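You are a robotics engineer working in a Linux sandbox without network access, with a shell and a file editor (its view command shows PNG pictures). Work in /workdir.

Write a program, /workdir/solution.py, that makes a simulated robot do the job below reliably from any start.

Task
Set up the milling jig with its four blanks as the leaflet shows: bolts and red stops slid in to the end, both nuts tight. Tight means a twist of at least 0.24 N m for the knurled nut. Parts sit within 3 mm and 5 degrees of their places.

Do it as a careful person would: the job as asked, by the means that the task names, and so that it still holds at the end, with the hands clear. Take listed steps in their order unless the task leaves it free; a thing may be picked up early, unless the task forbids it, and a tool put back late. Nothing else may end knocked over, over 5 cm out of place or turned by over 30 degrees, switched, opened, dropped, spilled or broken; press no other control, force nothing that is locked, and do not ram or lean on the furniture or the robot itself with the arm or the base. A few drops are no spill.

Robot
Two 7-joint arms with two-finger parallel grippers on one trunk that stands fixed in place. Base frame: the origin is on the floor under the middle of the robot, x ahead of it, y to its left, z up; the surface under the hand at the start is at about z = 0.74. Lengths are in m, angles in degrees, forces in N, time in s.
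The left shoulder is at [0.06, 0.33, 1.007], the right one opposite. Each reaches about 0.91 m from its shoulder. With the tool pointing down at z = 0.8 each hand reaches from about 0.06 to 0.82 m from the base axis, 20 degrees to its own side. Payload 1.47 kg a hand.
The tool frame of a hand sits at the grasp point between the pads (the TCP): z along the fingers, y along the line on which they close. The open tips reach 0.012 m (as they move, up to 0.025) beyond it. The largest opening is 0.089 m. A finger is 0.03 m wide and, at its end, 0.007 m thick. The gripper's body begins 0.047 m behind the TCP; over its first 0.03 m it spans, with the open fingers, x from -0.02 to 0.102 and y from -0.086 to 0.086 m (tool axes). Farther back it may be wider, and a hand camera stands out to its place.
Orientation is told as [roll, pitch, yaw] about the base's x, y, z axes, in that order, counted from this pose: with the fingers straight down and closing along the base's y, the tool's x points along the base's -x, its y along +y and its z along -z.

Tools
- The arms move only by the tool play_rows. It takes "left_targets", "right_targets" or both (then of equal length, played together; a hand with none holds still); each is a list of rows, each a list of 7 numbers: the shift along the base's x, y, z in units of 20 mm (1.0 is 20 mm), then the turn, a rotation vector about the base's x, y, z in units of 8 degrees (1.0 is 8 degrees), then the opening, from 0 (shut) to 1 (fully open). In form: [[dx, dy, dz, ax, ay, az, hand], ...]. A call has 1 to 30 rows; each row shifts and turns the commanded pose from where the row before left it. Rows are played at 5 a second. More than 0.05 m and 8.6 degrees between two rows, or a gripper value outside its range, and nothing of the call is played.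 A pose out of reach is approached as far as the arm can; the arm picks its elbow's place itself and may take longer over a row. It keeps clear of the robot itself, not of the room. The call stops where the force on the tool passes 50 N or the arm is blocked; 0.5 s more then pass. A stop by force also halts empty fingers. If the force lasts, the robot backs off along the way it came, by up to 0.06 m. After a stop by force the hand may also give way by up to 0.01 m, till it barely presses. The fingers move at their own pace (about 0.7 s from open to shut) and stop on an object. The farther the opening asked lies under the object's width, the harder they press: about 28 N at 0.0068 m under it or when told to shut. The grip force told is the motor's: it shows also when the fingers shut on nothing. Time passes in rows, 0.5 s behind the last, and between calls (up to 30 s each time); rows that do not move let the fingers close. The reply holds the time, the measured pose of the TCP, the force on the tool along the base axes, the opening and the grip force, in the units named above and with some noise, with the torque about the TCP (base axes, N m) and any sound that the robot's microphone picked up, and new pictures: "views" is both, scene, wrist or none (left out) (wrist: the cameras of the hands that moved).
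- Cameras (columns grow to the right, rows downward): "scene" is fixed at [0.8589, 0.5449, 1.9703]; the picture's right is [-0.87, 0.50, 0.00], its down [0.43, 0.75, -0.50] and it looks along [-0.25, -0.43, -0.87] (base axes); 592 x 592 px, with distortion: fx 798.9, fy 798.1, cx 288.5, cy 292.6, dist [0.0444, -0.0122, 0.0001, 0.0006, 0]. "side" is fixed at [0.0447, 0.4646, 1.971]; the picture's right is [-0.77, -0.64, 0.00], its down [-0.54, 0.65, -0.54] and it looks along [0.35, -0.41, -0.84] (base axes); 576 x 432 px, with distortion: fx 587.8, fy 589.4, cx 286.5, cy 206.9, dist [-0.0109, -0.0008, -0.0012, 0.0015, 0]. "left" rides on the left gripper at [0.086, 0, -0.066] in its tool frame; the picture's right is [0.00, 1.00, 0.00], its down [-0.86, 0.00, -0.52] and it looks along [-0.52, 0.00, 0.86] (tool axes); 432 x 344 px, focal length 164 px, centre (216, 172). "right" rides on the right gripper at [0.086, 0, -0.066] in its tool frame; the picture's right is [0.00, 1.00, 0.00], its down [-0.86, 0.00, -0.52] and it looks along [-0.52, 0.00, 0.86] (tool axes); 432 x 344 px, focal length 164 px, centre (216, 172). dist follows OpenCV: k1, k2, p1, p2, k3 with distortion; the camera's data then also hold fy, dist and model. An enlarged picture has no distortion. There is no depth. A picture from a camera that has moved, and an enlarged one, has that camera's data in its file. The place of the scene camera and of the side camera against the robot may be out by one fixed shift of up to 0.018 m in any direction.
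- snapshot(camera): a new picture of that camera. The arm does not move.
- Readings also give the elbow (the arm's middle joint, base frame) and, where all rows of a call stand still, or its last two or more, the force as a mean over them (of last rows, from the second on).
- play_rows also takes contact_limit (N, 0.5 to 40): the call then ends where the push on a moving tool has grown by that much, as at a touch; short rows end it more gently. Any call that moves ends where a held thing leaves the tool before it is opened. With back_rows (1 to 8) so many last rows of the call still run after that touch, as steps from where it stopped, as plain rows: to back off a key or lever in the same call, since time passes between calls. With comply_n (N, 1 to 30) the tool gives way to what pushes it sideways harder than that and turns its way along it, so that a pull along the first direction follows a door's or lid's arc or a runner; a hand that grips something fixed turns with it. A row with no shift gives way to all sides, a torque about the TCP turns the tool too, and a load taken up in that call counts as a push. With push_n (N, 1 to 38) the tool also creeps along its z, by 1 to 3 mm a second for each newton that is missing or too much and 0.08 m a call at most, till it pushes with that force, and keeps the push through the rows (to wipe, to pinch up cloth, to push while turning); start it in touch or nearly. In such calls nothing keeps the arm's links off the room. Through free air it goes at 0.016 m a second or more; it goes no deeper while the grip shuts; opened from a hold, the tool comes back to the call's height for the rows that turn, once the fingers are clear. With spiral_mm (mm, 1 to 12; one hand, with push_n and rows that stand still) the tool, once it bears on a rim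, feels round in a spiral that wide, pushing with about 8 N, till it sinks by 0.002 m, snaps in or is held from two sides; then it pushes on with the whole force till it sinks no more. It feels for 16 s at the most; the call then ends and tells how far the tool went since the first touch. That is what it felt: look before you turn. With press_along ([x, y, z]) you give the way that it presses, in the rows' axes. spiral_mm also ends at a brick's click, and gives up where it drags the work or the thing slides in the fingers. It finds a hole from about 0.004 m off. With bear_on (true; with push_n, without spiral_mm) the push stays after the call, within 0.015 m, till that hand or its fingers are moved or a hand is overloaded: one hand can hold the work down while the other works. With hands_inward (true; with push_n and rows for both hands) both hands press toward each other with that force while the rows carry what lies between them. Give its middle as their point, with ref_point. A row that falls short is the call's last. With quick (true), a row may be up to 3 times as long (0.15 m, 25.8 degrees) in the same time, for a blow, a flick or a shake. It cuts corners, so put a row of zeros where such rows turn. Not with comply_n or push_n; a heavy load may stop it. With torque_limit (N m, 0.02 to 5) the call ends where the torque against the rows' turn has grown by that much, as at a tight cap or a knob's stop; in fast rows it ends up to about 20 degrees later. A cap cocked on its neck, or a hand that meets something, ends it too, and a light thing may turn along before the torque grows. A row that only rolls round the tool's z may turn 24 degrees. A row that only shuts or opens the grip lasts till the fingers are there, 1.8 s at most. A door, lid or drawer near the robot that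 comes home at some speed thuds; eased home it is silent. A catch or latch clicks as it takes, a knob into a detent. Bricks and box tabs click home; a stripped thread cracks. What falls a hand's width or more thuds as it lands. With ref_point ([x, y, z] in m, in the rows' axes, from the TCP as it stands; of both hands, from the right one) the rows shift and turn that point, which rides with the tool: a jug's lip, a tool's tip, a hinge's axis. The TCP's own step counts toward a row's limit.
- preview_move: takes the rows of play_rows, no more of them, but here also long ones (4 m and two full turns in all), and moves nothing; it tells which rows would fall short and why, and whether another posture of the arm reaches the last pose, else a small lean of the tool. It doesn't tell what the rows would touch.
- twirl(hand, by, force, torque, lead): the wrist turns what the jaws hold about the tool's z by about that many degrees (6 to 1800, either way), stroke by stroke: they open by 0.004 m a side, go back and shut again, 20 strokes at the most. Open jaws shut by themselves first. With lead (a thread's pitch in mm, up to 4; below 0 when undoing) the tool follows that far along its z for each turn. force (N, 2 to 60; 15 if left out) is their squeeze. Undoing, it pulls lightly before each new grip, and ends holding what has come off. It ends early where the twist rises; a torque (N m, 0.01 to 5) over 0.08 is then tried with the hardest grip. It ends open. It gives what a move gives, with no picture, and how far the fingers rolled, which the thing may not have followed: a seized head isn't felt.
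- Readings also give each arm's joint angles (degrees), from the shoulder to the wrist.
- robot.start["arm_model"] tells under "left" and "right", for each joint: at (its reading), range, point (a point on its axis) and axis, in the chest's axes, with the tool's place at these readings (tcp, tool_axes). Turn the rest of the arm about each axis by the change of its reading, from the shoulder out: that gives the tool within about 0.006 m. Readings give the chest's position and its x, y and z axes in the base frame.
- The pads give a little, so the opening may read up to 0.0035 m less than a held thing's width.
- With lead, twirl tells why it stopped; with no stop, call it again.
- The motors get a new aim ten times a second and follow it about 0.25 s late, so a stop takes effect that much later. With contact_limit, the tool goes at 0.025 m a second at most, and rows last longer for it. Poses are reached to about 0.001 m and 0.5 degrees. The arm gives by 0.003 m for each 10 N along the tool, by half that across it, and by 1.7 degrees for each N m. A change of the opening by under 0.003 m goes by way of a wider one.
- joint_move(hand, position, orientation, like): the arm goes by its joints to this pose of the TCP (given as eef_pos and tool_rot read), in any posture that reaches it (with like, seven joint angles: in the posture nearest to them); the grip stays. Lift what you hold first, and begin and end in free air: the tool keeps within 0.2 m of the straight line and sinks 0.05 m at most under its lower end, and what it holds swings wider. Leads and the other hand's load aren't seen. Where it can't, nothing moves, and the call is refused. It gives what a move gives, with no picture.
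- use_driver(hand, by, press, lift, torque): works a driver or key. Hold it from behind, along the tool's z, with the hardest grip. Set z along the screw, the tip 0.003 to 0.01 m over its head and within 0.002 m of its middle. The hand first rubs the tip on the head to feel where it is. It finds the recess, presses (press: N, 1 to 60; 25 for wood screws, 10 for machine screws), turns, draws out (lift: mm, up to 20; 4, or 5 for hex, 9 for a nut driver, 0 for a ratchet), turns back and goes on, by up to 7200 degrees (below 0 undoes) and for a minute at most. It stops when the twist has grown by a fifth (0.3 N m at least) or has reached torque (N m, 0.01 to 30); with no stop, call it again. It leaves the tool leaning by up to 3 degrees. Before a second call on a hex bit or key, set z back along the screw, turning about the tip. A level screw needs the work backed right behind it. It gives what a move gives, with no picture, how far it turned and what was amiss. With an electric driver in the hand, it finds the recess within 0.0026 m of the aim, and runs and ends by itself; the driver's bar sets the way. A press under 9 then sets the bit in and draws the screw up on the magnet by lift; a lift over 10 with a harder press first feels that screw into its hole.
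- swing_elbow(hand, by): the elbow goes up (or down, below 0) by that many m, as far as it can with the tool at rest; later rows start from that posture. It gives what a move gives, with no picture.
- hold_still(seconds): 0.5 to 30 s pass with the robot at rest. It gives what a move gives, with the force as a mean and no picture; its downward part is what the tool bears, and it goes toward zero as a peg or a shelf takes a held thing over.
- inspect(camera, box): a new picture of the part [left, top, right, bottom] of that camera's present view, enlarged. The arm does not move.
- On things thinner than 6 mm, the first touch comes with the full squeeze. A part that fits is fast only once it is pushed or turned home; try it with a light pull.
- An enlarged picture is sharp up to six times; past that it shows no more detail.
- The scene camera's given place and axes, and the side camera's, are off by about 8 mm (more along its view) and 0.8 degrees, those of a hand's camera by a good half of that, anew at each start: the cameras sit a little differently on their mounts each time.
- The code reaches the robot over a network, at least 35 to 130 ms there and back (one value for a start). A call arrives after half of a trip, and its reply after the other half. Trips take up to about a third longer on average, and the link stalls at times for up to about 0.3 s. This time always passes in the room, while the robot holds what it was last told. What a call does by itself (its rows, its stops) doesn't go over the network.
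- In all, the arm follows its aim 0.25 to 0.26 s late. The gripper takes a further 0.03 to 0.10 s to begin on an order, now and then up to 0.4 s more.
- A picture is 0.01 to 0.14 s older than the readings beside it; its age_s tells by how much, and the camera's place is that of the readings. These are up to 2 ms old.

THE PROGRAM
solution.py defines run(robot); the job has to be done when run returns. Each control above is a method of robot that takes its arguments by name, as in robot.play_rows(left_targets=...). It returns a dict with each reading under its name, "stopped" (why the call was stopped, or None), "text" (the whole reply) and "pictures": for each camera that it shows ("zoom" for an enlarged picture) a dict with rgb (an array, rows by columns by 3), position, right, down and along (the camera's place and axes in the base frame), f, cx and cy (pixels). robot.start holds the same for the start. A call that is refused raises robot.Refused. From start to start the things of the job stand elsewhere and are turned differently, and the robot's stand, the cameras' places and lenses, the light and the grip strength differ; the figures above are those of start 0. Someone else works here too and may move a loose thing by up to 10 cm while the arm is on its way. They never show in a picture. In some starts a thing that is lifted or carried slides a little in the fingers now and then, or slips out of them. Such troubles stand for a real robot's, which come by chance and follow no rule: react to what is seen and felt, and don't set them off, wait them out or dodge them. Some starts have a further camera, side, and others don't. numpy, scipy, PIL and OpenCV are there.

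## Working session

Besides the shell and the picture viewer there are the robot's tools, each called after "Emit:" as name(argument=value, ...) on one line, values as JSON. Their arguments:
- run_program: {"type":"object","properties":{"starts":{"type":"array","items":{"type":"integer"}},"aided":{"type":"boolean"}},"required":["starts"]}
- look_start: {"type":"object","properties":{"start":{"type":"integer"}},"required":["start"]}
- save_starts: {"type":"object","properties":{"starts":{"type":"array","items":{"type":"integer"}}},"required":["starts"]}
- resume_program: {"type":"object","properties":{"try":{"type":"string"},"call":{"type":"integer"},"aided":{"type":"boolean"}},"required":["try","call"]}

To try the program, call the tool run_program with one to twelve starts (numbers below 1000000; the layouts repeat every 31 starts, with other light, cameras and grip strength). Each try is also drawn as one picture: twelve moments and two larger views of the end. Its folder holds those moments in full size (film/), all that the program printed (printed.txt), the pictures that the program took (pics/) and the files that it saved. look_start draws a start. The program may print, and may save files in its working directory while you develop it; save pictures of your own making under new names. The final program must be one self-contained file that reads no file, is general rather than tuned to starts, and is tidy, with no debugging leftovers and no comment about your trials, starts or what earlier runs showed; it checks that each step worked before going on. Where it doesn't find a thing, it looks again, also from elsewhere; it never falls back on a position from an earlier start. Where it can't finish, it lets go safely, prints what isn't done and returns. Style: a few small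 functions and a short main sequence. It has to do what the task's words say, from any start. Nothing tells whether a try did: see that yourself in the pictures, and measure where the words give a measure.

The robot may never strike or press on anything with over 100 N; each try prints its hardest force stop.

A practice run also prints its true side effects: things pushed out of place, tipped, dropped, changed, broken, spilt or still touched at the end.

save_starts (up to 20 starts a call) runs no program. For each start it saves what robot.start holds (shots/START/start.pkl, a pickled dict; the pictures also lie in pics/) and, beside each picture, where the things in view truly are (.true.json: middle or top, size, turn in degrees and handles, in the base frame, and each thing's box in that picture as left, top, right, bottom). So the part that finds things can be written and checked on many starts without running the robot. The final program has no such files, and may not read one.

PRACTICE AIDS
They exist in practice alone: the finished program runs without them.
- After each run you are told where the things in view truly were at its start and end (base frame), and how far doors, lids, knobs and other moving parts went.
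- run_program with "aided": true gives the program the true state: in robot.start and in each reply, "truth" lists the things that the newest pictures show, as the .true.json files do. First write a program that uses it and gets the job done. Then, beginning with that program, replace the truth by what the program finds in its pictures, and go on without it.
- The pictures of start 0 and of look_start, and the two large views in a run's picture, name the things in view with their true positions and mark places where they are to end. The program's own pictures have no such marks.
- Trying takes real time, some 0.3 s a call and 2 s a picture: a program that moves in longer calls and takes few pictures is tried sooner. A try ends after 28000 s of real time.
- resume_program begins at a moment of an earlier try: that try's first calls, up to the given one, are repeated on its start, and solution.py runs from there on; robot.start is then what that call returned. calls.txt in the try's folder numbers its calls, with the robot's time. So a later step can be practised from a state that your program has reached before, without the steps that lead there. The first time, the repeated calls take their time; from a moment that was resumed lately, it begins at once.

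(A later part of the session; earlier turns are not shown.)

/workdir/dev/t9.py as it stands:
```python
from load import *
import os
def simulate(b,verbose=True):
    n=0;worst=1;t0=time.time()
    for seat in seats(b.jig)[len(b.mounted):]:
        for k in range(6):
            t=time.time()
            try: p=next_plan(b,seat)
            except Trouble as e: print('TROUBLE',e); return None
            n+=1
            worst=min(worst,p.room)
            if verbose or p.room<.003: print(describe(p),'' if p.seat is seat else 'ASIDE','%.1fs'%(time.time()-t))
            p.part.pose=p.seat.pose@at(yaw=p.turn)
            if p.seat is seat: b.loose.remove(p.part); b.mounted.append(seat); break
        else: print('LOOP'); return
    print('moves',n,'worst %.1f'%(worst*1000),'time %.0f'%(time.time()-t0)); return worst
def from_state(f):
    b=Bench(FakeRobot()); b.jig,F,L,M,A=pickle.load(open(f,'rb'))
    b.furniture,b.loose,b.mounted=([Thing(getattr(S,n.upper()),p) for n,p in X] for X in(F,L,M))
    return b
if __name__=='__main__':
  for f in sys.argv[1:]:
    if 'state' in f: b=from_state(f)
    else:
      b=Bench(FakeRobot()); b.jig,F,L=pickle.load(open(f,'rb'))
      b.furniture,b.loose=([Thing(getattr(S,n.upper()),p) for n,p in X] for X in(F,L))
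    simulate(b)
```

Emit:
run_program(starts=[74,75,76,77,93,94,95,96,97,98,99,100], aided=true)

```text
start 74: the program ran to its end; ended at 2074 s after 828 calls; force stops 0; side effects: none; picture: runs/027_start74/film.png
truly, at the start (base frame, m): bronze liner middle [0.337, 0.011, 0.757], turned 100.0 degrees; flanged blank middle [0.612, 0.116, 0.771], turned 17.0 degrees; bronze liner middle [0.412, -0.026, 0.757], turned 13.0 degrees; flanged blank middle [0.645, 0.229, 0.771], turned 93.0 degrees; bronze liner middle [0.461, 0.362, 0.757], turned 41.0 degrees; flanged blank middle [0.5, 0.171, 0.771], turned -101.0 degrees; bronze liner middle [0.538, 0.363, 0.757], turned 0.0 degrees; flanged blank middle [0.622, -0.064, 0.771], turned 12.0 degrees; slot bolt middle [0.6, -0.386, 0.79], turned -85.0 degrees; slot stop middle [0.629, -0.241, 0.76], turned -129.0 degrees; bridge clamp middle [0.713, -0.359, 0.747], turned 21.0 degrees; thick washer middle [0.646, -0.142, 0.744], turned -53.0 degrees; slot bolt middle [0.54, -0.362, 0.79], turned -120.0 degrees; slot stop middle [0.57, -0.441, 0.76], turned -119.0 degrees; bridge clamp middle [0.71, -0.536, 0.747], turned -6.0 degrees; thick washer middle [0.396, -0.271, 0.744], turned 144.0 degrees
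truly, at the end (base frame, m): bronze liner middle [0.54, -0.285, 0.777], turned 93.0 degrees; flanged blank middle [0.541, -0.106, 0.791], turned -3.0 degrees; bronze liner middle [0.54, -0.195, 0.777], turned 29.0 degrees; flanged blank middle [0.54, -0.015, 0.791], turned 63.0 degrees; bronze liner middle [0.54, -0.015, 0.777], turned -8.0 degrees; flanged blank middle [0.54, -0.195, 0.791], turned -111.0 degrees; bronze liner middle [0.541, -0.105, 0.777], turned -50.0 degrees; flanged blank middle [0.54, -0.286, 0.791], turned 22.0 degrees; slot bolt middle [0.539, -0.06, 0.811], turned -94.0 degrees; slot stop middle [0.502, -0.06, 0.78], turned -91.0 degrees; bridge clamp middle [0.541, -0.239, 0.829], turned 90.0 degrees; thick washer middle [0.539, -0.06, 0.84], turned -38.0 degrees; slot bolt middle [0.541, -0.24, 0.81], turned -90.0 degrees; slot stop middle [0.504, -0.24, 0.78], turned -90.0 degrees; bridge clamp middle [0.539, -0.059, 0.829], turned 90.0 degrees; thick washer middle [0.541, -0.24, 0.84], turned -134.0 degrees
Not done, as no nut stands ready. Still to be mounted: nut.

start 75: the program ran to its end; ended at 2126 s after 886 calls; force stops 0; side effects: none; picture: runs/027_start75/film.png
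truly, at the start (base frame, m): bronze liner middle [0.384, 0.167, 0.757], turned -108.0 degrees; flanged blank middle [0.59, 0.443, 0.771], turned 109.0 degrees; bronze liner middle [0.481, 0.254, 0.757], turned 100.0 degrees; flanged blank middle [0.574, 0.261, 0.771], turned -103.0 degrees; bronze liner middle [0.38, 0.401, 0.757], turned 143.0 degrees; flanged blank middle [0.611, 0.113, 0.771], turned -142.0 degrees; bronze liner middle [0.491, 0.455, 0.757], turned -151.0 degrees; flanged blank middle [0.748, 0.296, 0.771], turned 46.0 degrees; slot bolt middle [0.733, -0.225, 0.79], turned -92.0 degrees; slot stop middle [0.609, -0.237, 0.76], turned -47.0 degrees; bridge clamp middle [0.308, -0.295, 0.747], turned -177.0 degrees; thick washer middle [0.409, -0.306, 0.744], turned 115.0 degrees; slot bolt middle [0.626, -0.344, 0.79], turned -60.0 degrees; slot stop middle [0.487, -0.261, 0.76], turned -109.0 degrees; bridge clamp middle [0.508, -0.53, 0.747], turned -115.0 degrees; thick washer middle [0.474, -0.426, 0.744], turned -135.0 degrees
truly, at the end (base frame, m): bronze liner middle [0.54, -0.185, 0.777], turned -115.0 degrees; flanged blank middle [0.54, -0.185, 0.791], turned 35.0 degrees; bronze liner middle [0.539, -0.004, 0.777], turned 71.0 degrees; flanged blank middle [0.539, -0.004, 0.791], turned -133.0 degrees; bronze liner middle [0.54, -0.095, 0.777], turned 75.0 degrees; flanged blank middle [0.54, -0.095, 0.791], turned -164.0 degrees; bronze liner middle [0.54, 0.085, 0.777], turned 34.0 degrees; flanged blank middle [0.54, 0.085, 0.791], turned 17.0 degrees; slot bolt middle [0.54, -0.14, 0.81], turned -90.0 degrees; slot stop middle [0.504, -0.14, 0.78], turned -90.0 degrees; bridge clamp middle [0.54, -0.14, 0.829], turned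 -90.0 degrees; thick washer middle [0.409, -0.306, 0.744], turned 115.0 degrees; slot bolt middle [0.524, 0.04, 0.81], turned -92.0 degrees; slot stop middle [0.482, 0.04, 0.78], turned -91.0 degrees; bridge clamp middle [0.55, 0.044, 0.829], turned -90.0 degrees; thick washer middle [0.548, 0.044, 0.84], turned -75.0 degrees
Not done, as a washer doesn't sit right. Still to be mounted: washer, nut, nut.

start 76: the program ran to its end; ended at 2070 s after 735 calls; force stops 0; side effects: fx nut1 on the floor; fx bolt0 was dropped, not set down; fx nut0 was dropped, not set down; fx bridge1 was dropped, not set down; fx nut1 was dropped, not set down; fx bolt1 was dropped, not set down; picture: runs/027_start76/film.png
truly, at the start (base frame, m): bronze liner middle [0.659, -0.099, 0.757], turned -122.0 degrees; flanged blank middle [0.605, 0.096, 0.771], turned -113.0 degrees; bronze liner middle [0.46, 0.295, 0.757], turned 4.0 degrees; flanged blank middle [0.325, 0.087, 0.771], turned -69.0 degrees; bronze liner middle [0.474, 0.367, 0.757], turned -68.0 degrees; flanged blank middle [0.645, -0.006, 0.771], turned -175.0 degrees; bronze liner middle [0.556, 0.38, 0.757], turned -63.0 degrees; flanged blank middle [0.655, 0.228, 0.771], turned -129.0 degrees; slot bolt middle [0.681, -0.2, 0.79], turned -84.0 degrees; slot stop middle [0.439, -0.33, 0.76], turned -77.0 degrees; bridge clamp middle [0.581, -0.459, 0.747], turned -63.0 degrees; thick washer middle [0.383, -0.25, 0.744], turned 37.0 degrees; slot bolt middle [0.66, -0.381, 0.79], turned -125.0 degrees; slot stop middle [0.669, -0.292, 0.76], turned -86.0 degrees; bridge clamp middle [0.476, -0.581, 0.747], turned 81.0 degrees; thick washer middle [0.625, -0.231, 0.744], turned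 76.0 degrees
truly, at the end (base frame, m): bronze liner middle [0.541, -0.235, 0.777], turned -101.0 degrees; flanged blank middle [0.541, 0.035, 0.791], turned -122.0 degrees; bronze liner middle [0.541, -0.145, 0.777], turned -36.0 degrees; flanged blank middle [0.541, -0.145, 0.791], turned -76.0 degrees; bronze liner middle [0.54, -0.055, 0.777], turned -119.0 degrees; flanged blank middle [0.541, -0.235, 0.791], turned -168.0 degrees; bronze liner middle [0.541, 0.035, 0.777], turned -102.0 degrees; flanged blank middle [0.541, -0.055, 0.791], turned -159.0 degrees; slot bolt middle [0.541, -0.19, 0.81], turned -90.0 degrees; slot stop middle [0.503, -0.01, 0.78], turned -91.0 degrees; bridge clamp middle [0.541, -0.19, 0.829], turned -90.0 degrees; thick washer middle [0.541, -0.189, 0.84], turned 42.0 degrees; slot bolt middle [0.54, -0.01, 0.811], turned -94.0 degrees; slot stop middle [0.504, -0.19, 0.78], turned -90.0 degrees; bridge clamp middle [0.54, -0.01, 0.829], turned 90.0 degrees; thick washer middle [0.54, -0.01, 0.84], turned 97.0 degrees
Not done, as no nut stands ready. Still to be mounted: nut.

start 77: the program ran to its end; ended at 7496 s after 1101 calls; force stops 0; side effects: fx liner0 was dropped, not set down; fx bridge0 was dropped, not set down; fx nut0 was dropped, not set down; fx blank1 was dropped, not set down; picture: runs/027_start77/film.png
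truly, at the start (base frame, m): bronze liner middle [0.355, 0.109, 0.757], turned 104.0 degrees; flanged blank middle [0.421, -0.032, 0.771], turned 164.0 degrees; bronze liner middle [0.397, 0.308, 0.757], turned 38.0 degrees; flanged blank middle [0.719, 0.45, 0.771], turned -7.0 degrees; bronze liner middle [0.524, 0.484, 0.757], turned -168.0 degrees; flanged blank middle [0.68, -0.013, 0.771], turned 119.0 degrees; bronze liner middle [0.561, 0.404, 0.757], turned -139.0 degrees; flanged blank middle [0.368, 0.408, 0.771], turned 59.0 degrees; slot bolt middle [0.665, -0.179, 0.79], turned -88.0 degrees; slot stop middle [0.708, -0.103, 0.76], turned 17.0 degrees; bridge clamp middle [0.388, -0.461, 0.747], turned -19.0 degrees; thick washer middle [0.658, -0.266, 0.744], turned 176.0 degrees; slot bolt middle [0.585, -0.271, 0.79], turned -81.0 degrees; slot stop middle [0.5, -0.166, 0.76], turned -81.0 degrees; bridge clamp middle [0.607, -0.362, 0.747], turned -97.0 degrees; thick washer middle [0.42, -0.173, 0.744], turned 166.0 degrees
truly, at the end (base frame, m): bronze liner middle [0.59, 0.185, 0.777], turned 62.0 degrees; flanged blank middle [0.59, 0.095, 0.791], turned -176.0 degrees; bronze liner middle [0.59, 0.095, 0.777], turned 9.0 degrees; flanged blank middle [0.591, -0.085, 0.791], turned -110.0 degrees; bronze liner middle [0.591, 0.005, 0.777], turned 133.0 degrees; flanged blank middle [0.59, 0.185, 0.791], turned 119.0 degrees; bronze liner middle [0.59, -0.085, 0.777], turned 174.0 degrees; flanged blank middle [0.591, 0.005, 0.791], turned 9.0 degrees; slot bolt middle [0.59, 0.14, 0.811], turned -94.0 degrees; slot stop middle [0.554, -0.04, 0.78], turned -90.0 degrees; bridge clamp middle [0.59, -0.039, 0.829], turned 90.0 degrees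; thick washer middle [0.59, -0.039, 0.84], turned -166.0 degrees; slot bolt middle [0.59, -0.04, 0.81], turned -90.0 degrees; slot stop middle [0.553, 0.14, 0.78], turned -91.0 degrees; bridge clamp middle [0.59, 0.14, 0.829], turned -90.0 degrees; thick washer middle [0.59, 0.14, 0.84], turned -163.0 degrees
Not done, as no nut stands ready. Still to be mounted: nut.

start 93: the program ran to its end; ended at 2512 s after 1030 calls; force stops 0; side effects: fx blank0 was dropped, not set down; fx pin was dropped, not set down; fx blank1 was dropped, not set down; fx blank3 was dropped, not set down; picture: runs/027_start93/film.png
truly, at the start (base frame, m): bronze liner middle [0.591, 0.219, 0.757], turned -118.0 degrees; flanged blank middle [0.47, 0.26, 0.771], turned -69.0 degrees; bronze liner middle [0.344, 0.134, 0.757], turned -148.0 degrees; flanged blank middle [0.397, 0.038, 0.771], turned 137.0 degrees; bronze liner middle [0.67, 0.214, 0.757], turned 25.0 degrees; flanged blank middle [0.62, -0.025, 0.771], turned 150.0 degrees; bronze liner middle [0.601, 0.317, 0.757], turned -80.0 degrees; flanged blank middle [0.615, 0.091, 0.771], turned 164.0 degrees; slot bolt middle [0.657, -0.232, 0.79], turned -80.0 degrees; slot stop middle [0.548, -0.287, 0.76], turned -109.0 degrees; bridge clamp middle [0.548, -0.394, 0.747], turned -147.0 degrees; thick washer middle [0.628, -0.327, 0.744], turned -70.0 degrees; slot bolt middle [0.741, -0.256, 0.79], turned -51.0 degrees; slot stop middle [0.449, -0.338, 0.76], turned -118.0 degrees; bridge clamp middle [0.628, -0.128, 0.747], turned -38.0 degrees; thick washer middle [0.482, -0.507, 0.744], turned -58.0 degrees
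truly, at the end (base frame, m): bronze liner middle [0.54, -0.094, 0.777], turned -149.0 degrees; flanged blank middle [0.54, 0.086, 0.791], turned -118.0 degrees; bronze liner middle [0.541, -0.185, 0.777], turned -167.0 degrees; flanged blank middle [0.541, -0.185, 0.791], turned 177.0 degrees; bronze liner middle [0.54, 0.086, 0.777], turned 23.0 degrees; flanged blank middle [0.54, -0.094, 0.791], turned 16.0 degrees; bronze liner middle [0.54, -0.004, 0.777], turned -123.0 degrees; flanged blank middle [0.54, -0.004, 0.791], turned 155.0 degrees; slot bolt middle [0.539, 0.04, 0.811], turned -94.0 degrees; slot stop middle [0.502, -0.14, 0.78], turned -91.0 degrees; bridge clamp middle [0.54, 0.04, 0.829], turned -90.0 degrees; thick washer middle [0.54, 0.04, 0.84], turned -26.0 degrees; slot bolt middle [0.539, -0.14, 0.811], turned -94.0 degrees; slot stop middle [0.503, 0.04, 0.78], turned -91.0 degrees; bridge clamp middle [0.539, -0.139, 0.829], turned -90.0 degrees; thick washer middle [0.539, -0.14, 0.84], turned -19.0 degrees
The jig is set up.

start 94: the program ran to its end; ended at 683 s after 234 calls; force stops 0; side effects: fx bolt0 on the floor; picture: runs/027_start94/film.png
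truly, at the start (base frame, m): bronze liner middle [0.293, 0.4, 0.757], turned 17.0 degrees; flanged blank middle [0.662, 0.146, 0.771], turned -23.0 degrees; bronze liner middle [0.432, 0.446, 0.757], turned -71.0 degrees; flanged blank middle [0.72, 0.577, 0.771], turned 94.0 degrees; bronze liner middle [0.412, 0.091, 0.757], turned 123.0 degrees; flanged blank middle [0.765, 0.481, 0.771], turned -164.0 degrees; bronze liner middle [0.463, 0.337, 0.757], turned 46.0 degrees; flanged blank middle [0.675, 0.292, 0.771], turned -59.0 degrees; slot bolt middle [0.685, -0.188, 0.79], turned -66.0 degrees; slot stop middle [0.663, -0.034, 0.76], turned 164.0 degrees; bridge clamp middle [0.421, -0.099, 0.747], turned -180.0 degrees; thick washer middle [0.654, -0.279, 0.744], turned -142.0 degrees; slot bolt middle [0.621, -0.182, 0.79], turned -99.0 degrees; slot stop middle [0.788, -0.228, 0.76], turned 63.0 degrees; bridge clamp middle [0.6, -0.257, 0.747], turned 85.0 degrees; thick washer middle [0.545, -0.306, 0.744], turned 159.0 degrees
truly, at the end (base frame, m): bronze liner middle [0.293, 0.4, 0.757], turned 17.0 degrees; flanged blank middle [0.662, 0.146, 0.771], turned -23.0 degrees; bronze liner middle [0.432, 0.446, 0.757], turned -71.0 degrees; flanged blank middle [0.72, 0.577, 0.771], turned 94.0 degrees; bronze liner middle [0.412, 0.091, 0.757], turned 123.0 degrees; flanged blank middle [0.765, 0.481, 0.771], turned -164.0 degrees; bronze liner middle [0.463, 0.337, 0.757], turned 46.0 degrees; flanged blank middle [0.675, 0.292, 0.771], turned -59.0 degrees; slot bolt middle [0.198, -0.431, 0.008], turned 112.0 degrees; slot stop middle [0.663, -0.034, 0.76], turned 164.0 degrees; bridge clamp middle [0.421, -0.099, 0.747], turned -180.0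 degrees; thick washer middle [0.654, -0.279, 0.744], turned -142.0 degrees; slot bolt middle [0.59, 0.14, 0.81], turned -92.0 degrees; slot stop middle [0.788, -0.228, 0.76], turned 63.0 degrees; bridge clamp middle [0.6, -0.257, 0.747], turned 85.0 degrees; thick washer middle [0.545, -0.306, 0.744], turned 159.0 degrees
Not done, as no bolt stands ready. Still to be mounted: bolt, stop, stop, pin, liner, liner, liner, liner, blank, blank, blank, blank, clamp, clamp, washer, washer, nut, nut.

start 95: the program ran to its end; ended at 1113 s after 417 calls; force stops 0; side effects: none; picture: runs/027_start95/film.png
truly, at the start (base frame, m): bronze liner middle [0.667, 0.107, 0.757], turned -17.0 degrees; flanged blank middle [0.627, 0.306, 0.771], turned -65.0 degrees; bronze liner middle [0.438, 0.278, 0.757], turned -66.0 degrees; flanged blank middle [0.397, 0.457, 0.771], turned 81.0 degrees; bronze liner middle [0.743, 0.422, 0.757], turned -132.0 degrees; flanged blank middle [0.676, 0.63, 0.771], turned -148.0 degrees; bronze liner middle [0.534, 0.594, 0.757], turned -155.0 degrees; flanged blank middle [0.606, 0.46, 0.771], turned -167.0 degrees; slot bolt middle [0.697, -0.113, 0.79], turned -66.0 degrees; slot stop middle [0.592, -0.132, 0.76], turned -103.0 degrees; bridge clamp middle [0.388, -0.038, 0.747], turned -49.0 degrees; thick washer middle [0.695, -0.039, 0.744], turned 68.0 degrees; slot bolt middle [0.677, -0.184, 0.79], turned -95.0 degrees; slot stop middle [0.477, -0.143, 0.76], turned 52.0 degrees; bridge clamp middle [0.362, -0.13, 0.747], turned -2.0 degrees; thick washer middle [0.52, -0.383, 0.744], turned -179.0 degrees
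truly, at the end (base frame, m): bronze liner middle [0.59, 0.235, 0.777], turned -57.0 degrees; flanged blank middle [0.591, 0.235, 0.791], turned -75.0 degrees; bronze liner middle [0.59, -0.035, 0.777], turned -95.0 degrees; flanged blank middle [0.59, -0.035, 0.791], turned 21.0 degrees; bronze liner middle [0.591, 0.145, 0.777], turned -162.0 degrees; flanged blank middle [0.591, 0.145, 0.791], turned 162.0 degrees; bronze liner middle [0.591, 0.055, 0.777], turned 144.0 degrees; flanged blank middle [0.591, 0.055, 0.791], turned 142.0 degrees; slot bolt middle [0.59, 0.01, 0.811], turned -94.0 degrees; slot stop middle [0.552, 0.19, 0.78], turned -91.0 degrees; bridge clamp middle [0.589, 0.19, 0.829], turned -90.0 degrees; thick washer middle [0.589, 0.19, 0.84], turned 87.0 degrees; slot bolt middle [0.589, 0.19, 0.811], turned -94.0 degrees; slot stop middle [0.553, 0.01, 0.78], turned -91.0 degrees; bridge clamp middle [0.59, 0.01, 0.829], turned 90.0 degrees; thick washer middle [0.59, 0.01, 0.84], turned -138.0 degrees
The jig is set up.

start 96: the program ran to its end; ended at 2989 s after 1049 calls; force stops 0; side effects: none; picture: runs/027_start96/film.png
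truly, at the start (base frame, m): bronze liner middle [0.491, 0.076, 0.757], turned -95.0 degrees; flanged blank middle [0.681, -0.144, 0.771], turned 158.0 degrees; bronze liner middle [0.426, -0.136, 0.757], turned -80.0 degrees; flanged blank middle [0.793, 0.136, 0.771], turned -148.0 degrees; bronze liner middle [0.589, 0.329, 0.757], turned -166.0 degrees; flanged blank middle [0.614, 0.093, 0.771], turned -139.0 degrees; bronze liner middle [0.693, 0.337, 0.757], turned 44.0 degrees; flanged blank middle [0.611, 0.208, 0.771], turned -19.0 degrees; slot bolt middle [0.621, -0.391, 0.79], turned -80.0 degrees; slot stop middle [0.696, -0.267, 0.76], turned -152.0 degrees; bridge clamp middle [0.357, -0.212, 0.747], turned -45.0 degrees; thick washer middle [0.333, -0.304, 0.744], turned -7.0 degrees; slot bolt middle [0.584, -0.48, 0.79], turned -87.0 degrees; slot stop middle [0.64, -0.459, 0.76], turned -77.0 degrees; bridge clamp middle [0.714, -0.573, 0.747], turned -176.0 degrees; thick washer middle [0.476, -0.322, 0.744], turned 45.0 degrees
truly, at the end (base frame, m): bronze liner middle [0.59, -0.194, 0.777], turned -94.0 degrees; flanged blank middle [0.68, -0.15, 0.771], turned 159.0 degrees; bronze liner middle [0.59, -0.285, 0.777], turned -58.0 degrees; flanged blank middle [0.793, 0.136, 0.771], turned -148.0 degrees; bronze liner middle [0.59, -0.105, 0.777], turned 155.0 degrees; flanged blank middle [0.614, 0.093, 0.771], turned -139.0 degrees; bronze liner middle [0.693, 0.337, 0.757], turned 44.0 degrees; flanged blank middle [0.611, 0.208, 0.771], turned -19.0 degrees; slot bolt middle [0.59, -0.24, 0.81], turned -90.0 degrees; slot stop middle [0.554, -0.06, 0.78], turned -91.0 degrees; bridge clamp middle [0.357, -0.212, 0.747], turned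 -45.0 degrees; thick washer middle [0.333, -0.304, 0.744], turned -7.0 degrees; slot bolt middle [0.59, -0.06, 0.81], turned -90.0 degrees; slot stop middle [0.554, -0.24, 0.78], turned -90.0 degrees; bridge clamp middle [0.714, -0.573, 0.747], turned -176.0 degrees; thick washer middle [0.476, -0.322, 0.744], turned 45.0 degrees
Not done, as no liner stands ready. Still to be mounted: liner, blank, blank, blank, blank, clamp, clamp, washer, washer, nut, nut.

start 97: the program ran to its end; ended at 3893 s after 934 calls; force stops 0; side effects: none; picture: runs/027_start97/film.png
truly, at the start (base frame, m): bronze liner middle [0.484, -0.057, 0.757], turned 145.0 degrees; flanged blank middle [0.373, 0.194, 0.771], turned -158.0 degrees; bronze liner middle [0.635, 0.262, 0.757], turned 158.0 degrees; flanged blank middle [0.709, 0.028, 0.771], turned -105.0 degrees; bronze liner middle [0.681, 0.468, 0.757], turned -166.0 degrees; flanged blank middle [0.757, 0.369, 0.771], turned -91.0 degrees; bronze liner middle [0.437, 0.336, 0.757], turned -59.0 degrees; flanged blank middle [0.769, 0.206, 0.771], turned -91.0 degrees; slot bolt middle [0.757, -0.278, 0.79], turned -106.0 degrees; slot stop middle [0.767, -0.143, 0.76], turned 159.0 degrees; bridge clamp middle [0.452, -0.448, 0.747], turned 73.0 degrees; thick washer middle [0.524, -0.342, 0.744], turned 118.0 degrees; slot bolt middle [0.672, -0.366, 0.79], turned -125.0 degrees; slot stop middle [0.722, -0.393, 0.76], turned -15.0 degrees; bridge clamp middle [0.649, -0.311, 0.747], turned 178.0 degrees; thick washer middle [0.534, -0.408, 0.744], turned 166.0 degrees
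truly, at the end (base frame, m): bronze liner middle [0.64, -0.185, 0.777], turned 157.0 degrees; flanged blank middle [0.64, -0.185, 0.791], turned -177.0 degrees; bronze liner middle [0.641, 0.085, 0.777], turned 135.0 degrees; flanged blank middle [0.641, -0.005, 0.791], turned -65.0 degrees; bronze liner middle [0.641, -0.005, 0.777], turned 144.0 degrees; flanged blank middle [0.64, -0.096, 0.791], turned -131.0 degrees; bronze liner middle [0.64, -0.095, 0.777], turned -98.0 degrees; flanged blank middle [0.641, 0.084, 0.791], turned -111.0 degrees; slot bolt middle [0.64, -0.139, 0.81], turned -90.0 degrees; slot stop middle [0.604, -0.14, 0.78], turned -90.0 degrees; bridge clamp middle [0.639, 0.041, 0.829], turned 90.0 degrees; thick washer middle [0.641, -0.139, 0.84], turned 132.0 degrees; slot bolt middle [0.638, 0.04, 0.811], turned -94.0 degrees; slot stop middle [0.601, 0.04, 0.78], turned -91.0 degrees; bridge clamp middle [0.641, -0.14, 0.829], turned -89.0 degrees; thick washer middle [0.639, 0.041, 0.84], turned -154.0 degrees
Not done, as no nut stands ready. Still to be mounted: nut.

start 98: the program ran to its end; ended at 7460 s after 1101 calls; force stops 0; side effects: none; picture: runs/027_start98/film.png
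truly, at the start (base frame, m): bronze liner middle [0.625, 0.369, 0.757], turned -148.0 degrees; flanged blank middle [0.615, 0.024, 0.771], turned -169.0 degrees; bronze liner middle [0.31, 0.248, 0.757], turned -167.0 degrees; flanged blank middle [0.424, 0.398, 0.771], turned 10.0 degrees; bronze liner middle [0.309, 0.033, 0.757], turned -44.0 degrees; flanged blank middle [0.402, -0.021, 0.771], turned 36.0 degrees; bronze liner middle [0.607, 0.176, 0.757], turned -85.0 degrees; flanged blank middle [0.748, 0.191, 0.771], turned 67.0 degrees; slot bolt middle [0.652, -0.219, 0.79], turned -122.0 degrees; slot stop middle [0.435, -0.334, 0.76], turned -92.0 degrees; bridge clamp middle [0.626, -0.452, 0.747], turned 86.0 degrees; thick washer middle [0.408, -0.403, 0.744], turned -89.0 degrees; slot bolt middle [0.682, -0.405, 0.79], turned -84.0 degrees; slot stop middle [0.612, -0.375, 0.76], turned -86.0 degrees; bridge clamp middle [0.358, -0.275, 0.747], turned 124.0 degrees; thick washer middle [0.349, -0.534, 0.744], turned -179.0 degrees
truly, at the end (base frame, m): bronze liner middle [0.541, -0.055, 0.777], turned 163.0 degrees; flanged blank middle [0.541, -0.145, 0.791], turned -156.0 degrees; bronze liner middle [0.54, 0.035, 0.777], turned 175.0 degrees; flanged blank middle [0.541, -0.055, 0.791], turned -40.0 degrees; bronze liner middle [0.54, -0.236, 0.777], turned -50.0 degrees; flanged blank middle [0.54, -0.236, 0.791], turned 32.0 degrees; bronze liner middle [0.54, -0.145, 0.777], turned -121.0 degrees; flanged blank middle [0.541, 0.034, 0.791], turned 45.0 degrees; slot bolt middle [0.54, -0.19, 0.81], turned -94.0 degrees; slot stop middle [0.502, -0.19, 0.78], turned -91.0 degrees; bridge clamp middle [0.54, -0.01, 0.829], turned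 90.0 degrees; thick washer middle [0.54, -0.19, 0.84], turned -132.0 degrees; bridge clamp middle [0.541, -0.191, 0.829], turned 94.0 degrees; setting pin middle [0.5, -0.1, 0.785], turned -13.0 degrees; knurled nut middle [0.54, -0.01, 0.854], turned 117.0 degrees; knurled nut middle [0.612, -0.054, 0.75], turned 23.0 degrees
Not done, as a nut doesn't get tight. Still to be mounted: nothing.

start 99: the program ran to its end; ended at 1644 s after 579 calls; force stops 0; side effects: none; picture: runs/027_start99/film.png
truly, at the start (base frame, m): bronze liner middle [0.372, 0.071, 0.757], turned -147.0 degrees; flanged blank middle [0.609, 0.033, 0.771], turned -150.0 degrees; bronze liner middle [0.266, 0.277, 0.757], turned -51.0 degrees; flanged blank middle [0.636, 0.268, 0.771], turned -174.0 degrees; bronze liner middle [0.592, 0.408, 0.757], turned -105.0 degrees; flanged blank middle [0.51, 0.303, 0.771], turned -105.0 degrees; bronze liner middle [0.389, 0.223, 0.757], turned -21.0 degrees; flanged blank middle [0.612, 0.117, 0.771], turned 85.0 degrees; slot bolt middle [0.611, -0.207, 0.79], turned -55.0 degrees; slot stop middle [0.417, -0.172, 0.76], turned -83.0 degrees; bridge clamp middle [0.756, -0.285, 0.747], turned 38.0 degrees; thick washer middle [0.586, -0.435, 0.744], turned -52.0 degrees; slot bolt middle [0.555, -0.347, 0.79], turned -128.0 degrees; slot stop middle [0.537, -0.281, 0.76], turned -100.0 degrees; bridge clamp middle [0.448, -0.333, 0.747], turned -171.0 degrees; thick washer middle [0.478, -0.494, 0.744], turned 179.0 degrees
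truly, at the end (base frame, m): bronze liner middle [0.541, -0.185, 0.777], turned -157.0 degrees; flanged blank middle [0.541, -0.185, 0.791], turned -150.0 degrees; bronze liner middle [0.541, 0.085, 0.777], turned -80.0 degrees; flanged blank middle [0.541, -0.006, 0.791], turned 155.0 degrees; bronze liner middle [0.54, -0.095, 0.777], turned -153.0 degrees; flanged blank middle [0.541, 0.085, 0.791], turned -135.0 degrees; bronze liner middle [0.541, -0.005, 0.777], turned -41.0 degrees; flanged blank middle [0.541, -0.095, 0.791], turned 65.0 degrees; slot bolt middle [0.54, -0.14, 0.811], turned -94.0 degrees; slot stop middle [0.503, 0.04, 0.78], turned -91.0 degrees; bridge clamp middle [0.54, -0.14, 0.829], turned 90.0 degrees; thick washer middle [0.539, 0.04, 0.84], turned -1.0 degrees; slot bolt middle [0.54, 0.04, 0.811], turned -94.0 degrees; slot stop middle [0.503, -0.14, 0.78], turned -91.0 degrees; bridge clamp middle [0.539, 0.04, 0.829], turned -90.0 degrees; thick washer middle [0.54, -0.14, 0.84], turned -123.0 degrees
The jig is set up.

start 100: the program ran to its end; ended at 1376 s after 379 calls; force stops 0; side effects: fx stop1 on the floor; picture: runs/027_start100/film.png
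truly, at the start (base frame, m): bronze liner middle [0.48, 0.398, 0.757], turned -76.0 degrees; flanged blank middle [0.75, 0.436, 0.771], turned 107.0 degrees; bronze liner middle [0.599, 0.346, 0.757], turned -3.0 degrees; flanged blank middle [0.485, 0.214, 0.771], turned 52.0 degrees; bronze liner middle [0.871, 0.313, 0.757], turned -82.0 degrees; flanged blank middle [0.726, 0.22, 0.771], turned -4.0 degrees; bronze liner middle [0.8, 0.284, 0.757], turned 172.0 degrees; flanged blank middle [0.377, 0.435, 0.771], turned 96.0 degrees; slot bolt middle [0.739, -0.129, 0.79], turned -121.0 degrees; slot stop middle [0.736, -0.078, 0.76], turned -119.0 degrees; bridge clamp middle [0.741, -0.414, 0.747], turned -25.0 degrees; thick washer middle [0.732, 0.014, 0.744], turned 130.0 degrees; slot bolt middle [0.679, -0.271, 0.79], turned -84.0 degrees; slot stop middle [0.624, -0.252, 0.76], turned -105.0 degrees; bridge clamp middle [0.828, -0.261, 0.747], turned 166.0 degrees; thick washer middle [0.479, -0.173, 0.744], turned 25.0 degrees
truly, at the end (base frame, m): bronze liner middle [0.48, 0.398, 0.757], turned -76.0 degrees; flanged blank middle [0.75, 0.436, 0.771], turned 107.0 degrees; bronze liner middle [0.599, 0.346, 0.757], turned -3.0 degrees; flanged blank middle [0.485, 0.214, 0.771], turned 52.0 degrees; bronze liner middle [0.871, 0.313, 0.757], turned -82.0 degrees; flanged blank middle [0.726, 0.22, 0.771], turned -4.0 degrees; bronze liner middle [0.8, 0.284, 0.757], turned 172.0 degrees; flanged blank middle [0.377, 0.435, 0.771], turned 96.0 degrees; slot bolt middle [0.64, 0.141, 0.81], turned -90.0 degrees; slot stop middle [0.604, 0.14, 0.78], turned -91.0 degrees; bridge clamp middle [0.741, -0.414, 0.747], turned -25.0 degrees; thick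 washer middle [0.732, 0.014, 0.744], turned 130.0 degrees; slot bolt middle [0.64, -0.04, 0.81], turned 90.0 degrees; slot stop middle [0.136, 0.523, 0.008], turned -61.0 degrees; bridge clamp middle [0.828, -0.261, 0.747], turned 166.0 degrees; thick washer middle [0.479, -0.173, 0.744], turned 25.0 degrees
Not done, as no stop stands ready. Still to be mounted: stop, pin, liner, liner, liner, liner, blank, blank, blank, blank, clamp, clamp, washer, washer, nut, nut.
```

```bash
cd /workdir; for s in 74 75 76 77 93 94 95 96 97 98 99 100; do echo "== $s drops $(grep -c '=== DROP' runs/027_start$s/log.txt) slips $(grep -c 'slipped out' runs/027_start$s/log.txt) astray $(grep -c 'astray' runs/027_start$s/log.txt) end $(tail -1 runs/027_start$s/log.txt | cut -c1-16)"; grep "TROUBLE" runs/027_start$s/log.txt | grep -v "slipped out" | cut -c1-6,24-130 | tail -9; done
```

```text
== 74 drops 9 slips 9 astray 2 end  2074 3701  602 
  394  === DROP 3 stop row 12
  628  === DROP 4 liner row 11
 1152  === DROP 5 clamp row 5
 1239  === DROP 6 washer row 9
 1501  === DROP 7 washer row 7
 1530  === DROP 8 washer row 6
 1862  === DROP 9 nut row 9
 1892  no nut stands ready
 1892  === FAILED no nut stands ready
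== 75 drops 6 slips 7 astray 1 end  2126 3754  567 
 2038  a washer doesn't sit right
 2048  a washer doesn't sit right
 2058  a washer doesn't sit right
 2068  a washer doesn't sit right
 2068  === FAILED a washer doesn't sit right
 2074  === LOST slot bolt [0.524 0.04  0.81 ] [-0.0107  0.0845  0.07  ]
 2085  === LOST slot stop [0.482 0.04  0.78 ] [-0.0527  0.0843  0.04  ]
 2097  === LOST bridge clamp [0.55  0.044 0.829] [0.0153 0.0886 0.089 ]
 2109  === LOST thick washer [0.548 0.044 0.84 ] [0.0133 0.0886 0.1   ]
== 76 drops 6 slips 7 astray 2 end  2070 4066  747 
  117  === DROP 1 bolt row 8
  202  === DROP 2 bolt row 5
  257  === DROP 3 bolt row 9
 1180  === DROP 4 clamp row 4
 1308  === DROP 5 nut row 8
 1344  === DROP 6 nut row 12
 2044  no nut stands ready
 2044  === FAILED no nut stands ready
== 77 drops 9 slips 9 astray 0 end  7496 13307 6154
  566  === DROP 3 blank row 7
  608  === DROP 4 blank row 5
  749  === DROP 5 blank row 5
  793  === DROP 6 blank row 8
  875  === DROP 7 blank row 8
 1093  === DROP 8 clamp row 6
 1215  === DROP 9 nut row 4
 6138 E no nut stands ready
 6138 E === FAILED no nut stands ready
== 93 drops 9 slips 9 astray 1 end  2512 3906  466 
  577  === DROP 3 pin row 10
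 1158  a liner is no longer where it was
 1312  === DROP 4 blank row 10
 1413  === DROP 5 blank row 8
 1460  === DROP 6 blank row 8
 1550  === DROP 7 blank row 12
 1684  === DROP 8 blank row 6
 1773  the left hand met something on the way to a blank
 1787  === DROP 9 blank row 5
== 94 drops 3 slips 4 astray 0 end   683 1681  300 
  203  === DROP 1 bolt row 5
  300  === DROP 2 bolt row 15
  352  === DROP 3 bolt row 6
  648  no bolt stands ready
  648  === FAILED no bolt stands ready
  662  === LOST slot bolt [ 0.198 -0.431  0.008] [-0.3966 -0.4849 -0.732 ]
== 95 drops 0 slips 0 astray 0 end  1113 1428   84 
== 96 drops 2 slips 3 astray 2 end  2989 5604 1347 
  124  === DROP 1 bolt row 10
  750  === DROP 2 bolt row 8
 1421  the right hand missed a bolt
 1526  a liner is no longer where it was
 2964  no liner stands ready
 2964  === FAILED no liner stands ready
 2970  === LOST bronze liner [0.693 0.337 0.757] [0.1072 0.491  0.017 ]
== 97 drops 6 slips 6 astray 2 end  3893 7295 2382 
  165  === DROP 2 bolt row 7
  613  the right hand missed a bolt
 1099  a liner is no longer where it was
 1305  === DROP 3 clamp row 6
 1338  === DROP 4 clamp row 11
 2109  === DROP 5 nut row 10
 2192  === DROP 6 nut row 10
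 2224  no nut stands ready
 2224  === FAILED no nut stands ready
== 98 drops 9 slips 9 astray 1 end  7460 8359  416 
 3538  a nut doesn't get tight
 4060  a nut doesn't get tight
 4635  a nut doesn't get tight
 5193  a nut doesn't get tight
 5748  a nut doesn't get tight
 6321  a nut doesn't get tight
 6892  a nut doesn't get tight
 7454  a nut doesn't get tight
 7454  === FAILED a nut doesn't get tight
== 99 drops 3 slips 3 astray 1 end  1644 2872  366 
  157  === DROP 1 bolt row 10
 1049  === DROP 2 washer row 10
 1127  === DROP 3 nut row 12
== 100 drops 2 slips 2 astray 0 end  1376 5540 2166 
  170  === DROP 1 bolt row 7
  311  === DROP 2 stop row 15
 1352  no stop stands ready
 1352  === FAILED no stop stands ready
 1359  === LOST slot stop [0.136 0.523 0.008] [-0.5029  0.4701 -0.732 ]
```

```bash
cd /workdir; python dev/brief.py 027_start96 | cut -c1-210 | head -90
```

```text
== 027_start96
  76    !! missing [[liner 1]]
  76 bolt   r r7.0 L0 w10 s0 |m -0.7,-0.6 1d q0.75
 124    !! TROUBLE === DROP 1 bolt row 10
 128    !! | heard: thud
 128    !! TROUBLE a bolt slipped out of the right hand
 141    !! recognise liner [ 0.5311 -0.3773  0.7619] 90 1.728 [0.02392 0.1175]
 161    !! recognise liner [0.5015 0.0608 0.7565] 0 0 [0.2232 0.1728]
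 185    !! recognise liner [0.5886 0.3117 0.7619] 90 -4.432 [0.1527 0.2447]
 209    !! recognise bolt [ 0.7065 -0.2093  0.7474] 93 52.32 [0.1957 0.3604 0.5497]
 209    !! found bolt [ 0.6674 -0.1791] 93
 228    !! recognise liner [ 0.4673 -0.1277  0.7619] 90 -0.8649 [0.1732 0.2421]
 243    !! recognise liner [0.4999 0.0147 0.7619] 90 -175.1 [0.2234 0.2486]
 262    !! recognise liner [ 0.4631 -0.1368  0.7619] 90 -3.755 [0.172 0.2347]
 280    !! recognise liner [0.8171 0.2838 0.7565] 0 0 [0.2116 0.1639]
 320    !! recognise liner [0.6893 0.3264 0.7619] 90 163.4 [0.1551 0.2051]
 329    !! recognise liner [0.8167 0.2851 0.7565] 0 0 [0.2253 0.1841]
 342    !! recognise liner [0.846  0.2905 0.7619] 90 -71.17 [0.2242 0.2906]
 358    !! recognise liner [0.5852 0.3216 0.7565] 0 0 [0.4822 0.3196]
 425    !! rummage liner [ 0.5285 -0.113   0.777 ] [ 0.5482 -0.0941  0.7568] 97 [0 0 0]
 442    !! rummage liner [ 0.4485 -0.113   0.777 ] [ 0.4242 -0.1413  0.7559] 2 [0 0 0]
 464    !! rummage liner [ 0.5285 -0.193   0.777 ] [ 0.501  -0.2086  0.7446] 72 [0.5496 0.3292 0.4402]
 482    !! rummage liner [ 0.5285 -0.033   0.777 ] [ 0.5473 -0.0429  0.7512] 100 [0.3079 0 0]
 498    !! rummage liner [ 0.6085 -0.113   0.777 ] [ 0.591  -0.1105  0.7609] 5 [0 0 0]
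 515    !! rummage liner [ 0.4485 -0.193   0.777 ] [ 0.4262 -0.1458  0.7535] 10 [0.2242 0.3618 0.4436]
 533    !! rummage liner [ 0.6085 -0.193   0.777 ] [ 0.5883 -0.1997  0.7638] 3 [0.4584 0.5251 0.442]
 548    !! rummage again [ 0.5889 -0.1995  0.7644] 2 [0.3581 0.2052 0.3028 0.2659 0.3416]
 560    !! rummage liner [ 0.4485 -0.033   0.777 ] [ 0.4777 -0.0639  0.8066] 96 [0.3806 0.4298 0.1134]
 578    !! rummage liner [ 0.6085 -0.033   0.777 ] [ 0.5873 -0.0191  0.7625] 3 [0 0 0]
 596    !! rummage liner [ 0.3685 -0.113   0.777 ] [ 0.4109 -0.1536  0.7492] 50 [0.2835 0.4041 0.3818]
 615    !! rummage liner [ 0.5285 -0.273   0.777 ] [ 0.4935 -0.3157  0.7452] 62 [0.2092 0.2343 0.2506]
 634    !! rummage liner [0.5285 0.047  0.777 ] [0.4869 0.0593 0.7493] 36 [0.2136 0.3459 0.3288]
 652    !! rummage liner [ 0.6885 -0.113   0.777 ] [ 0.6807 -0.1453  0.7876] 11 [0.3964 0.3888 0.4514]
 668    !! rummage again [ 0.6804 -0.1454  0.7874] 11 [0.407 0.4 0.4581 0.3885 0.3758]
 679    !! rummage liner [ 0.3685 -0.193   0.777 ] [ 0.3595 -0.2288  0.7289] 68 [0.3925 0.3718 0.2514]
 698    !! rummage liner [ 0.4485 -0.273   0.777 ] [ 0.4492 -0.2767  0.735 ] 40 [0.309 0.295 0.2644]
 718    !! rummage liner [ 0.6085 -0.273   0.777 ] [ 0.5901 -0.2892  0.7646] 2 [0.3515 0.2897 0.3984]
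 718    !! missing [[liner 1]]
 734 bolt   r r7.0 L0 w10 s5 ASIDE |m -0.4,-0.9 -0d q0.52
 750    !! TROUBLE === DROP 2 bolt row 8
 753    !! | heard: thud
 753    !! TROUBLE a bolt slipped out of the right hand
 779    !! recognise liner [ 0.4255 -0.138   0.7565] 0 0 [0.3288 0.2752]
 808    !! recognise liner [ 0.4641 -0.1423  0.7619] 90 1.906 [0.18 0.2389]
 837    !! recognise liner [ 0.4266 -0.141   0.7565] 0 0 [0.444 0.2614]
 870    !! recognise liner [ 0.4669 -0.1287  0.7619] 90 2.047 [0.179 0.2482]
 908    !! recognise bolt [0.2311 0.417  0.7895] 0 18.69 [0.136 0.1097 0.1299]
 931    !! recognise liner [0.4925 0.0708 0.7565] 0 0 [0.4175 0.2889]
 963    !! recognise bolt [ 0.2215 -0.2605  0.7496] 96 85.26 [0.06186 0.1396 0.1395]
1004    !! recognise liner [0.4985 0.0892 0.7619] 90 -20.83 [0.09956 0.1136]
1031    !! recognise liner [0.4578 0.0902 0.7619] 90 -25.74 [0.03277 0.2031]
1101    !! rummage bolt [ 0.5036 -0.1118  0.777 ] [ 0.542  -0.1488  0.7625] 100 [0.2229 0.07857 0]
1101    !! rummage liner [ 0.5036 -0.1118  0.777 ] [ 0.5065 -0.1219  0.7525] 98 [0.2047 0.3253 0.4466]
1139    !! rummage bolt [ 0.4236 -0.1118  0.777 ] [ 0.4164 -0.1446  0.7432] 160 [0.28 0.2019 0.1358]
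1139    !! rummage liner [ 0.4236 -0.1118  0.777 ] [ 0.4243 -0.1417  0.7563] 1 [0 0 0]
1177    !! rummage bolt [ 0.5036 -0.1918  0.777 ] [ 0.5498 -0.2112  0.791 ] 56 [0.324 0.1237 0.3055]
1177    !! rummage liner [ 0.5036 -0.1918  0.777 ] [ 0.5489 -0.2116  0.7658] 82 [0.464 0.526 0.6262]
1212    !! rummage again [ 0.5488 -0.208   0.7652] 84 [0.4368 0.5134 0.5797 0.5094 0.5142]
1212    !! found liner astray
1221    !! rummage bolt [ 0.5036 -0.0318  0.777 ] [ 0.5273 -0.018   0.751 ] 87 [0.2804 0.3785 -0.009532]
1259    !! rummage bolt [ 0.5836 -0.1118  0.777 ] [ 0.564  -0.1368  0.777 ] 79 [0.3593 0.4177 0.3473]
1294    !! rummage again [ 0.5634 -0.1371  0.7763] 79 [0.2816 0.4424 0.3739 0.4349 0.3562]
1303    !! rummage bolt [ 0.4236 -0.1918  0.777 ] [ 0.4358 -0.1656  0.8009] 38 [0.2398 0.0939 0.08963]
1341    !! rummage bolt [ 0.5836 -0.1918  0.777 ] [ 0.5601 -0.199   0.7846] 91 [0.4806 0.442 0.5519]
1380    !! rummage again [ 0.5601 -0.199   0.7846] 91 [0.4827 0.4468 0.5442 0.4689 0.4587]
1380    !! found bolt astray
1380    !! missing []
1400 bolt   r r7.0 L0 w9 s2 ASIDE |m -0.1,-0.4 0d q0.58
1421    !! TROUBLE the right hand missed a bolt
1424    !! missing []
1445 bolt   r r7.0 L0 w9 s2 ASIDE |m 4.8,0.2 -0d q0.42 |h 1.1,-0.1,-0.0 -27,-0,0 q0.53/0.33/0.27 set -0.3,-0.4,-1.3
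1493    !! recognise bolt [ 0.3362 -0.0742  0.7496] 96 -98.64 [0.08506 0.5942 0.3584]
1493    !! found bolt [ 0.3288 -0.1229] 96
1507 liner  r r-0.6 L0 w44 s5 ASIDE |m 6.9,12.2 -0d q0.29
1526    !! TROUBLE a liner is no longer where it was
1537    !! recognise liner [0.4943 0.0627 0.7565] 0 0 [0.1773 0.1708]
1555    !! recognise liner [ 0.4641 -0.1424  0.7619] 90 1.482 [0.1752 0.2275]
1576    !! recognise liner [ 0.4664 -0.1309  0.7619] 90 0.2046 [0.182 0.2413]
1604    !! recognise liner [ 0.4266 -0.1407  0.7565] 0 0 [0.4344 0.2587]
1626    !! recognise liner [ 0.4224 -0.1354  0.7619] 90 -151.7 [0.28 0.2824]
1656    !! recognise liner [0.492  0.0712 0.7565] 0 0 [0.45 0.2993]
1676    !! recognise liner [ 0.401  -0.1121  0.7619] 90 -48.47 [0.03197 0.2478]
1711    !! recognise liner [0.4977 0.0859 0.7619] 90 -19.42 [0.09846 0.1465]
1732    !! recognise liner [0.4575 0.09   0.7619] 90 -25.62 [0.03537 0.2064]
1732    !! missing [[liner 1]]
1740 bolt   r r7.0 L30 w10 s3 ASIDE
1757    !! recognise liner [ 0.4217 -0.1346  0.7619] 90 -152 [0.1367 0.2922]
       |m 0.4,0.6 -0d q0.58 |h 0.7,0.2,-0.0 0,0,-0 q0.64/0.58/0.53 set -0.4,0.5,-0.1
1799    !! recognise bolt [ 0.3789 -0.0353  0.7895] 0 126.4 [0.6966 0.1574 0.1332]
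1799    !! found bolt [ 0.3789 -0.0353] 0
```

```bash
cd /workdir && grep -n "seen liner\|found\|bin \|leaflet\|calibrated" runs/027_start96/log.txt | head -45 | cut -c1-200; cat dev/t16.py
```

```text
31:   34   52    8 calibrated left [0.073  1.8522 0.3161] [-1.2675  2.6952  6.7835] [ 0.0973 -0.2616 -0.3153] [ 590.0345 -147.2383  740.8733] [ 0.2722 -0.2186 -0.1819] [0.9194 0.9152 0.9134]
63:   71  111   13 calibrated right [-0.5759 -1.0828  0.5291] [-3.5256 -4.236  -6.1095] [-0.2588  0.298   0.2652] [ 589.4161 -150.2345  742.3075] [ 0.3166  0.0273 -0.2937] [0.933 0.9043 0.9085]
66:   76  127   16 leaflet [ 0.7619 -0.2081] [ 7.971 30.     0.   ] 0.6509
67:   76  144   20 bin 0.744 0.344 [0.7954 0.357 ] -13.51 0.1628
78:   76  198   30    seen liner [ 0.4239 -0.1415] 0 0 0.8484
79:   76  199   30    seen liner [0.4888 0.0711] 0 0 0.8057
80:   76  201   31    seen liner [0.5859 0.3238] 0 0 0.8143
81:   76  201   31    seen liner [ 0.5488 -0.3542] 0 0 0.09082
105:   76  240   38    found liner [ 0.4239 -0.1415] 0
106:   76  240   38    found liner [0.5859 0.3238] 0
107:   76  240   38    found liner [0.4888 0.0711] 0
108:   76  240   38    found clamp [ 0.3559 -0.2183] 0
109:   76  240   38    found clamp [ 0.7154 -0.5768] 0
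110:   76  240   38    found nut [ 0.5184 -0.6024] 0
111:   76  240   38    found blank [0.6108 0.0884] 0
112:   76  240   38    found bolt [ 0.6207 -0.3952] 0
113:   76  240   38    found blank [0.6074 0.2044] 0
114:   76  240   38    found nut [ 0.459  -0.2701] 0
115:   76  240   38    found blank [0.7904 0.1326] 0
116:   76  241   38    found blank [ 0.6794 -0.1476] 0
117:   76  241   38    found stop [ 0.6952 -0.2717] 0
118:   76  241   38    found washer [ 0.4758 -0.3269] 0
119:   76  241   38    found stop [ 0.6397 -0.4637] 0
120:   76  241   38    found washer [ 0.3327 -0.3102] 0
121:   76  241   38    found bolt [ 0.5847 -0.4844] 0
122:   76  241   39    found pin [ 0.5406 -0.3572] 0
131:  110  266   40    seen liner [ 0.5691 -0.3557] 0 0 0.07351
132:  110  266   40    seen liner [ 0.569  -0.3556] 0 0 0.07278
133:  110  272   42    seen liner [ 0.5776 -0.3549] 90 -109.6 0.2808
134:  110  275   42    seen liner [ 0.5504 -0.3588] 90 81.58 0.4362
135:  110  278   43    seen liner [ 0.5522 -0.3486] 90 -101.5 0.4545
158:  130  301   47    seen liner [ 0.5328 -0.3861] 90 10.13 0.3121
170:  150  338   55    seen liner [0.5032 0.0367] 0 0 0.58
182:  169  381   62    seen liner [0.5864 0.2861] 0 0 0.315
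183:  169  385   63    seen liner [0.5881 0.3135] 90 167.8 0.5316
209:  209  472   82    found bolt [ 0.6674 -0.1791] 93
210:  209  472   82    seen liner [ 0.4627 -0.1514] 0 0 0.5035
211:  209  477   83    seen liner [ 0.4322 -0.1436] 90 -13.35 0.6194
222:  235  505   88    seen liner [0.486  0.0367] 0 0 0.4493
233:  252  538   94    seen liner [ 0.4626 -0.1331] 0 0 0.4615
234:  252  538   94    seen liner [0.8102 0.2502] 0 0 0.252
235:  252  543   95    seen liner [ 0.4322 -0.1402] 90 12.49 0.6426
236:  252  545   95    seen liner [0.805  0.2675] 90 169.6 0.4374
272:  312  649  109    seen liner [0.671  0.3031] 0 0 0.4739
273:  312  649  109    seen liner [0.8049 0.2711] 0 0 0.3931
"""survey regression: compare with the first saved state"""
from load import *
from t9 import from_state
for run in sys.argv[1:]:
    V,b,arms=load(run)
    ref=from_state(sorted(glob.glob(f'/workdir/runs/{run}/state_*.pkl'))[0])
    for k,vs in V.items():
        pass
    raw,jig=pickle.load(open(f'/workdir/runs/{run}/views.pkl','rb'))
    for n in arms: arms[n].mount,arms[n].frame=raw[n][0]['mount'],raw[n][0]['frame']
    b.jig,b.furniture=ref.jig,ref.furniture
    views=V['left']+V['right']; t=time.time()
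    [b.note(t) for _,t in sorted([s for shape in PARTS for s in sightings(views,shape.rests[0],b.things())],key=lambda s:-s[0])]
    errs=[]
    for p in ref.loose:
        q=min((q for q in b.loose if q.shape is p.shape),key=lambda q:apart(q.pose,p.pose),default=None)
        if q is None: errs.append((p.shape.name,'none')); continue
        d=apart(q.pose,p.pose)*1000; a=wrapped(angles(inv(p.pose)@q.pose)[0])
        per=p.shape.period
        a=((a+per/2)%per-per/2) if per else 0
        if d>1.5 or abs(a)>6: errs.append((p.shape.name,round(d,1),round(a)))
    print(run,len(ref.loose),len(b.loose),errs,'%.1fs'%(time.time()-t))
```

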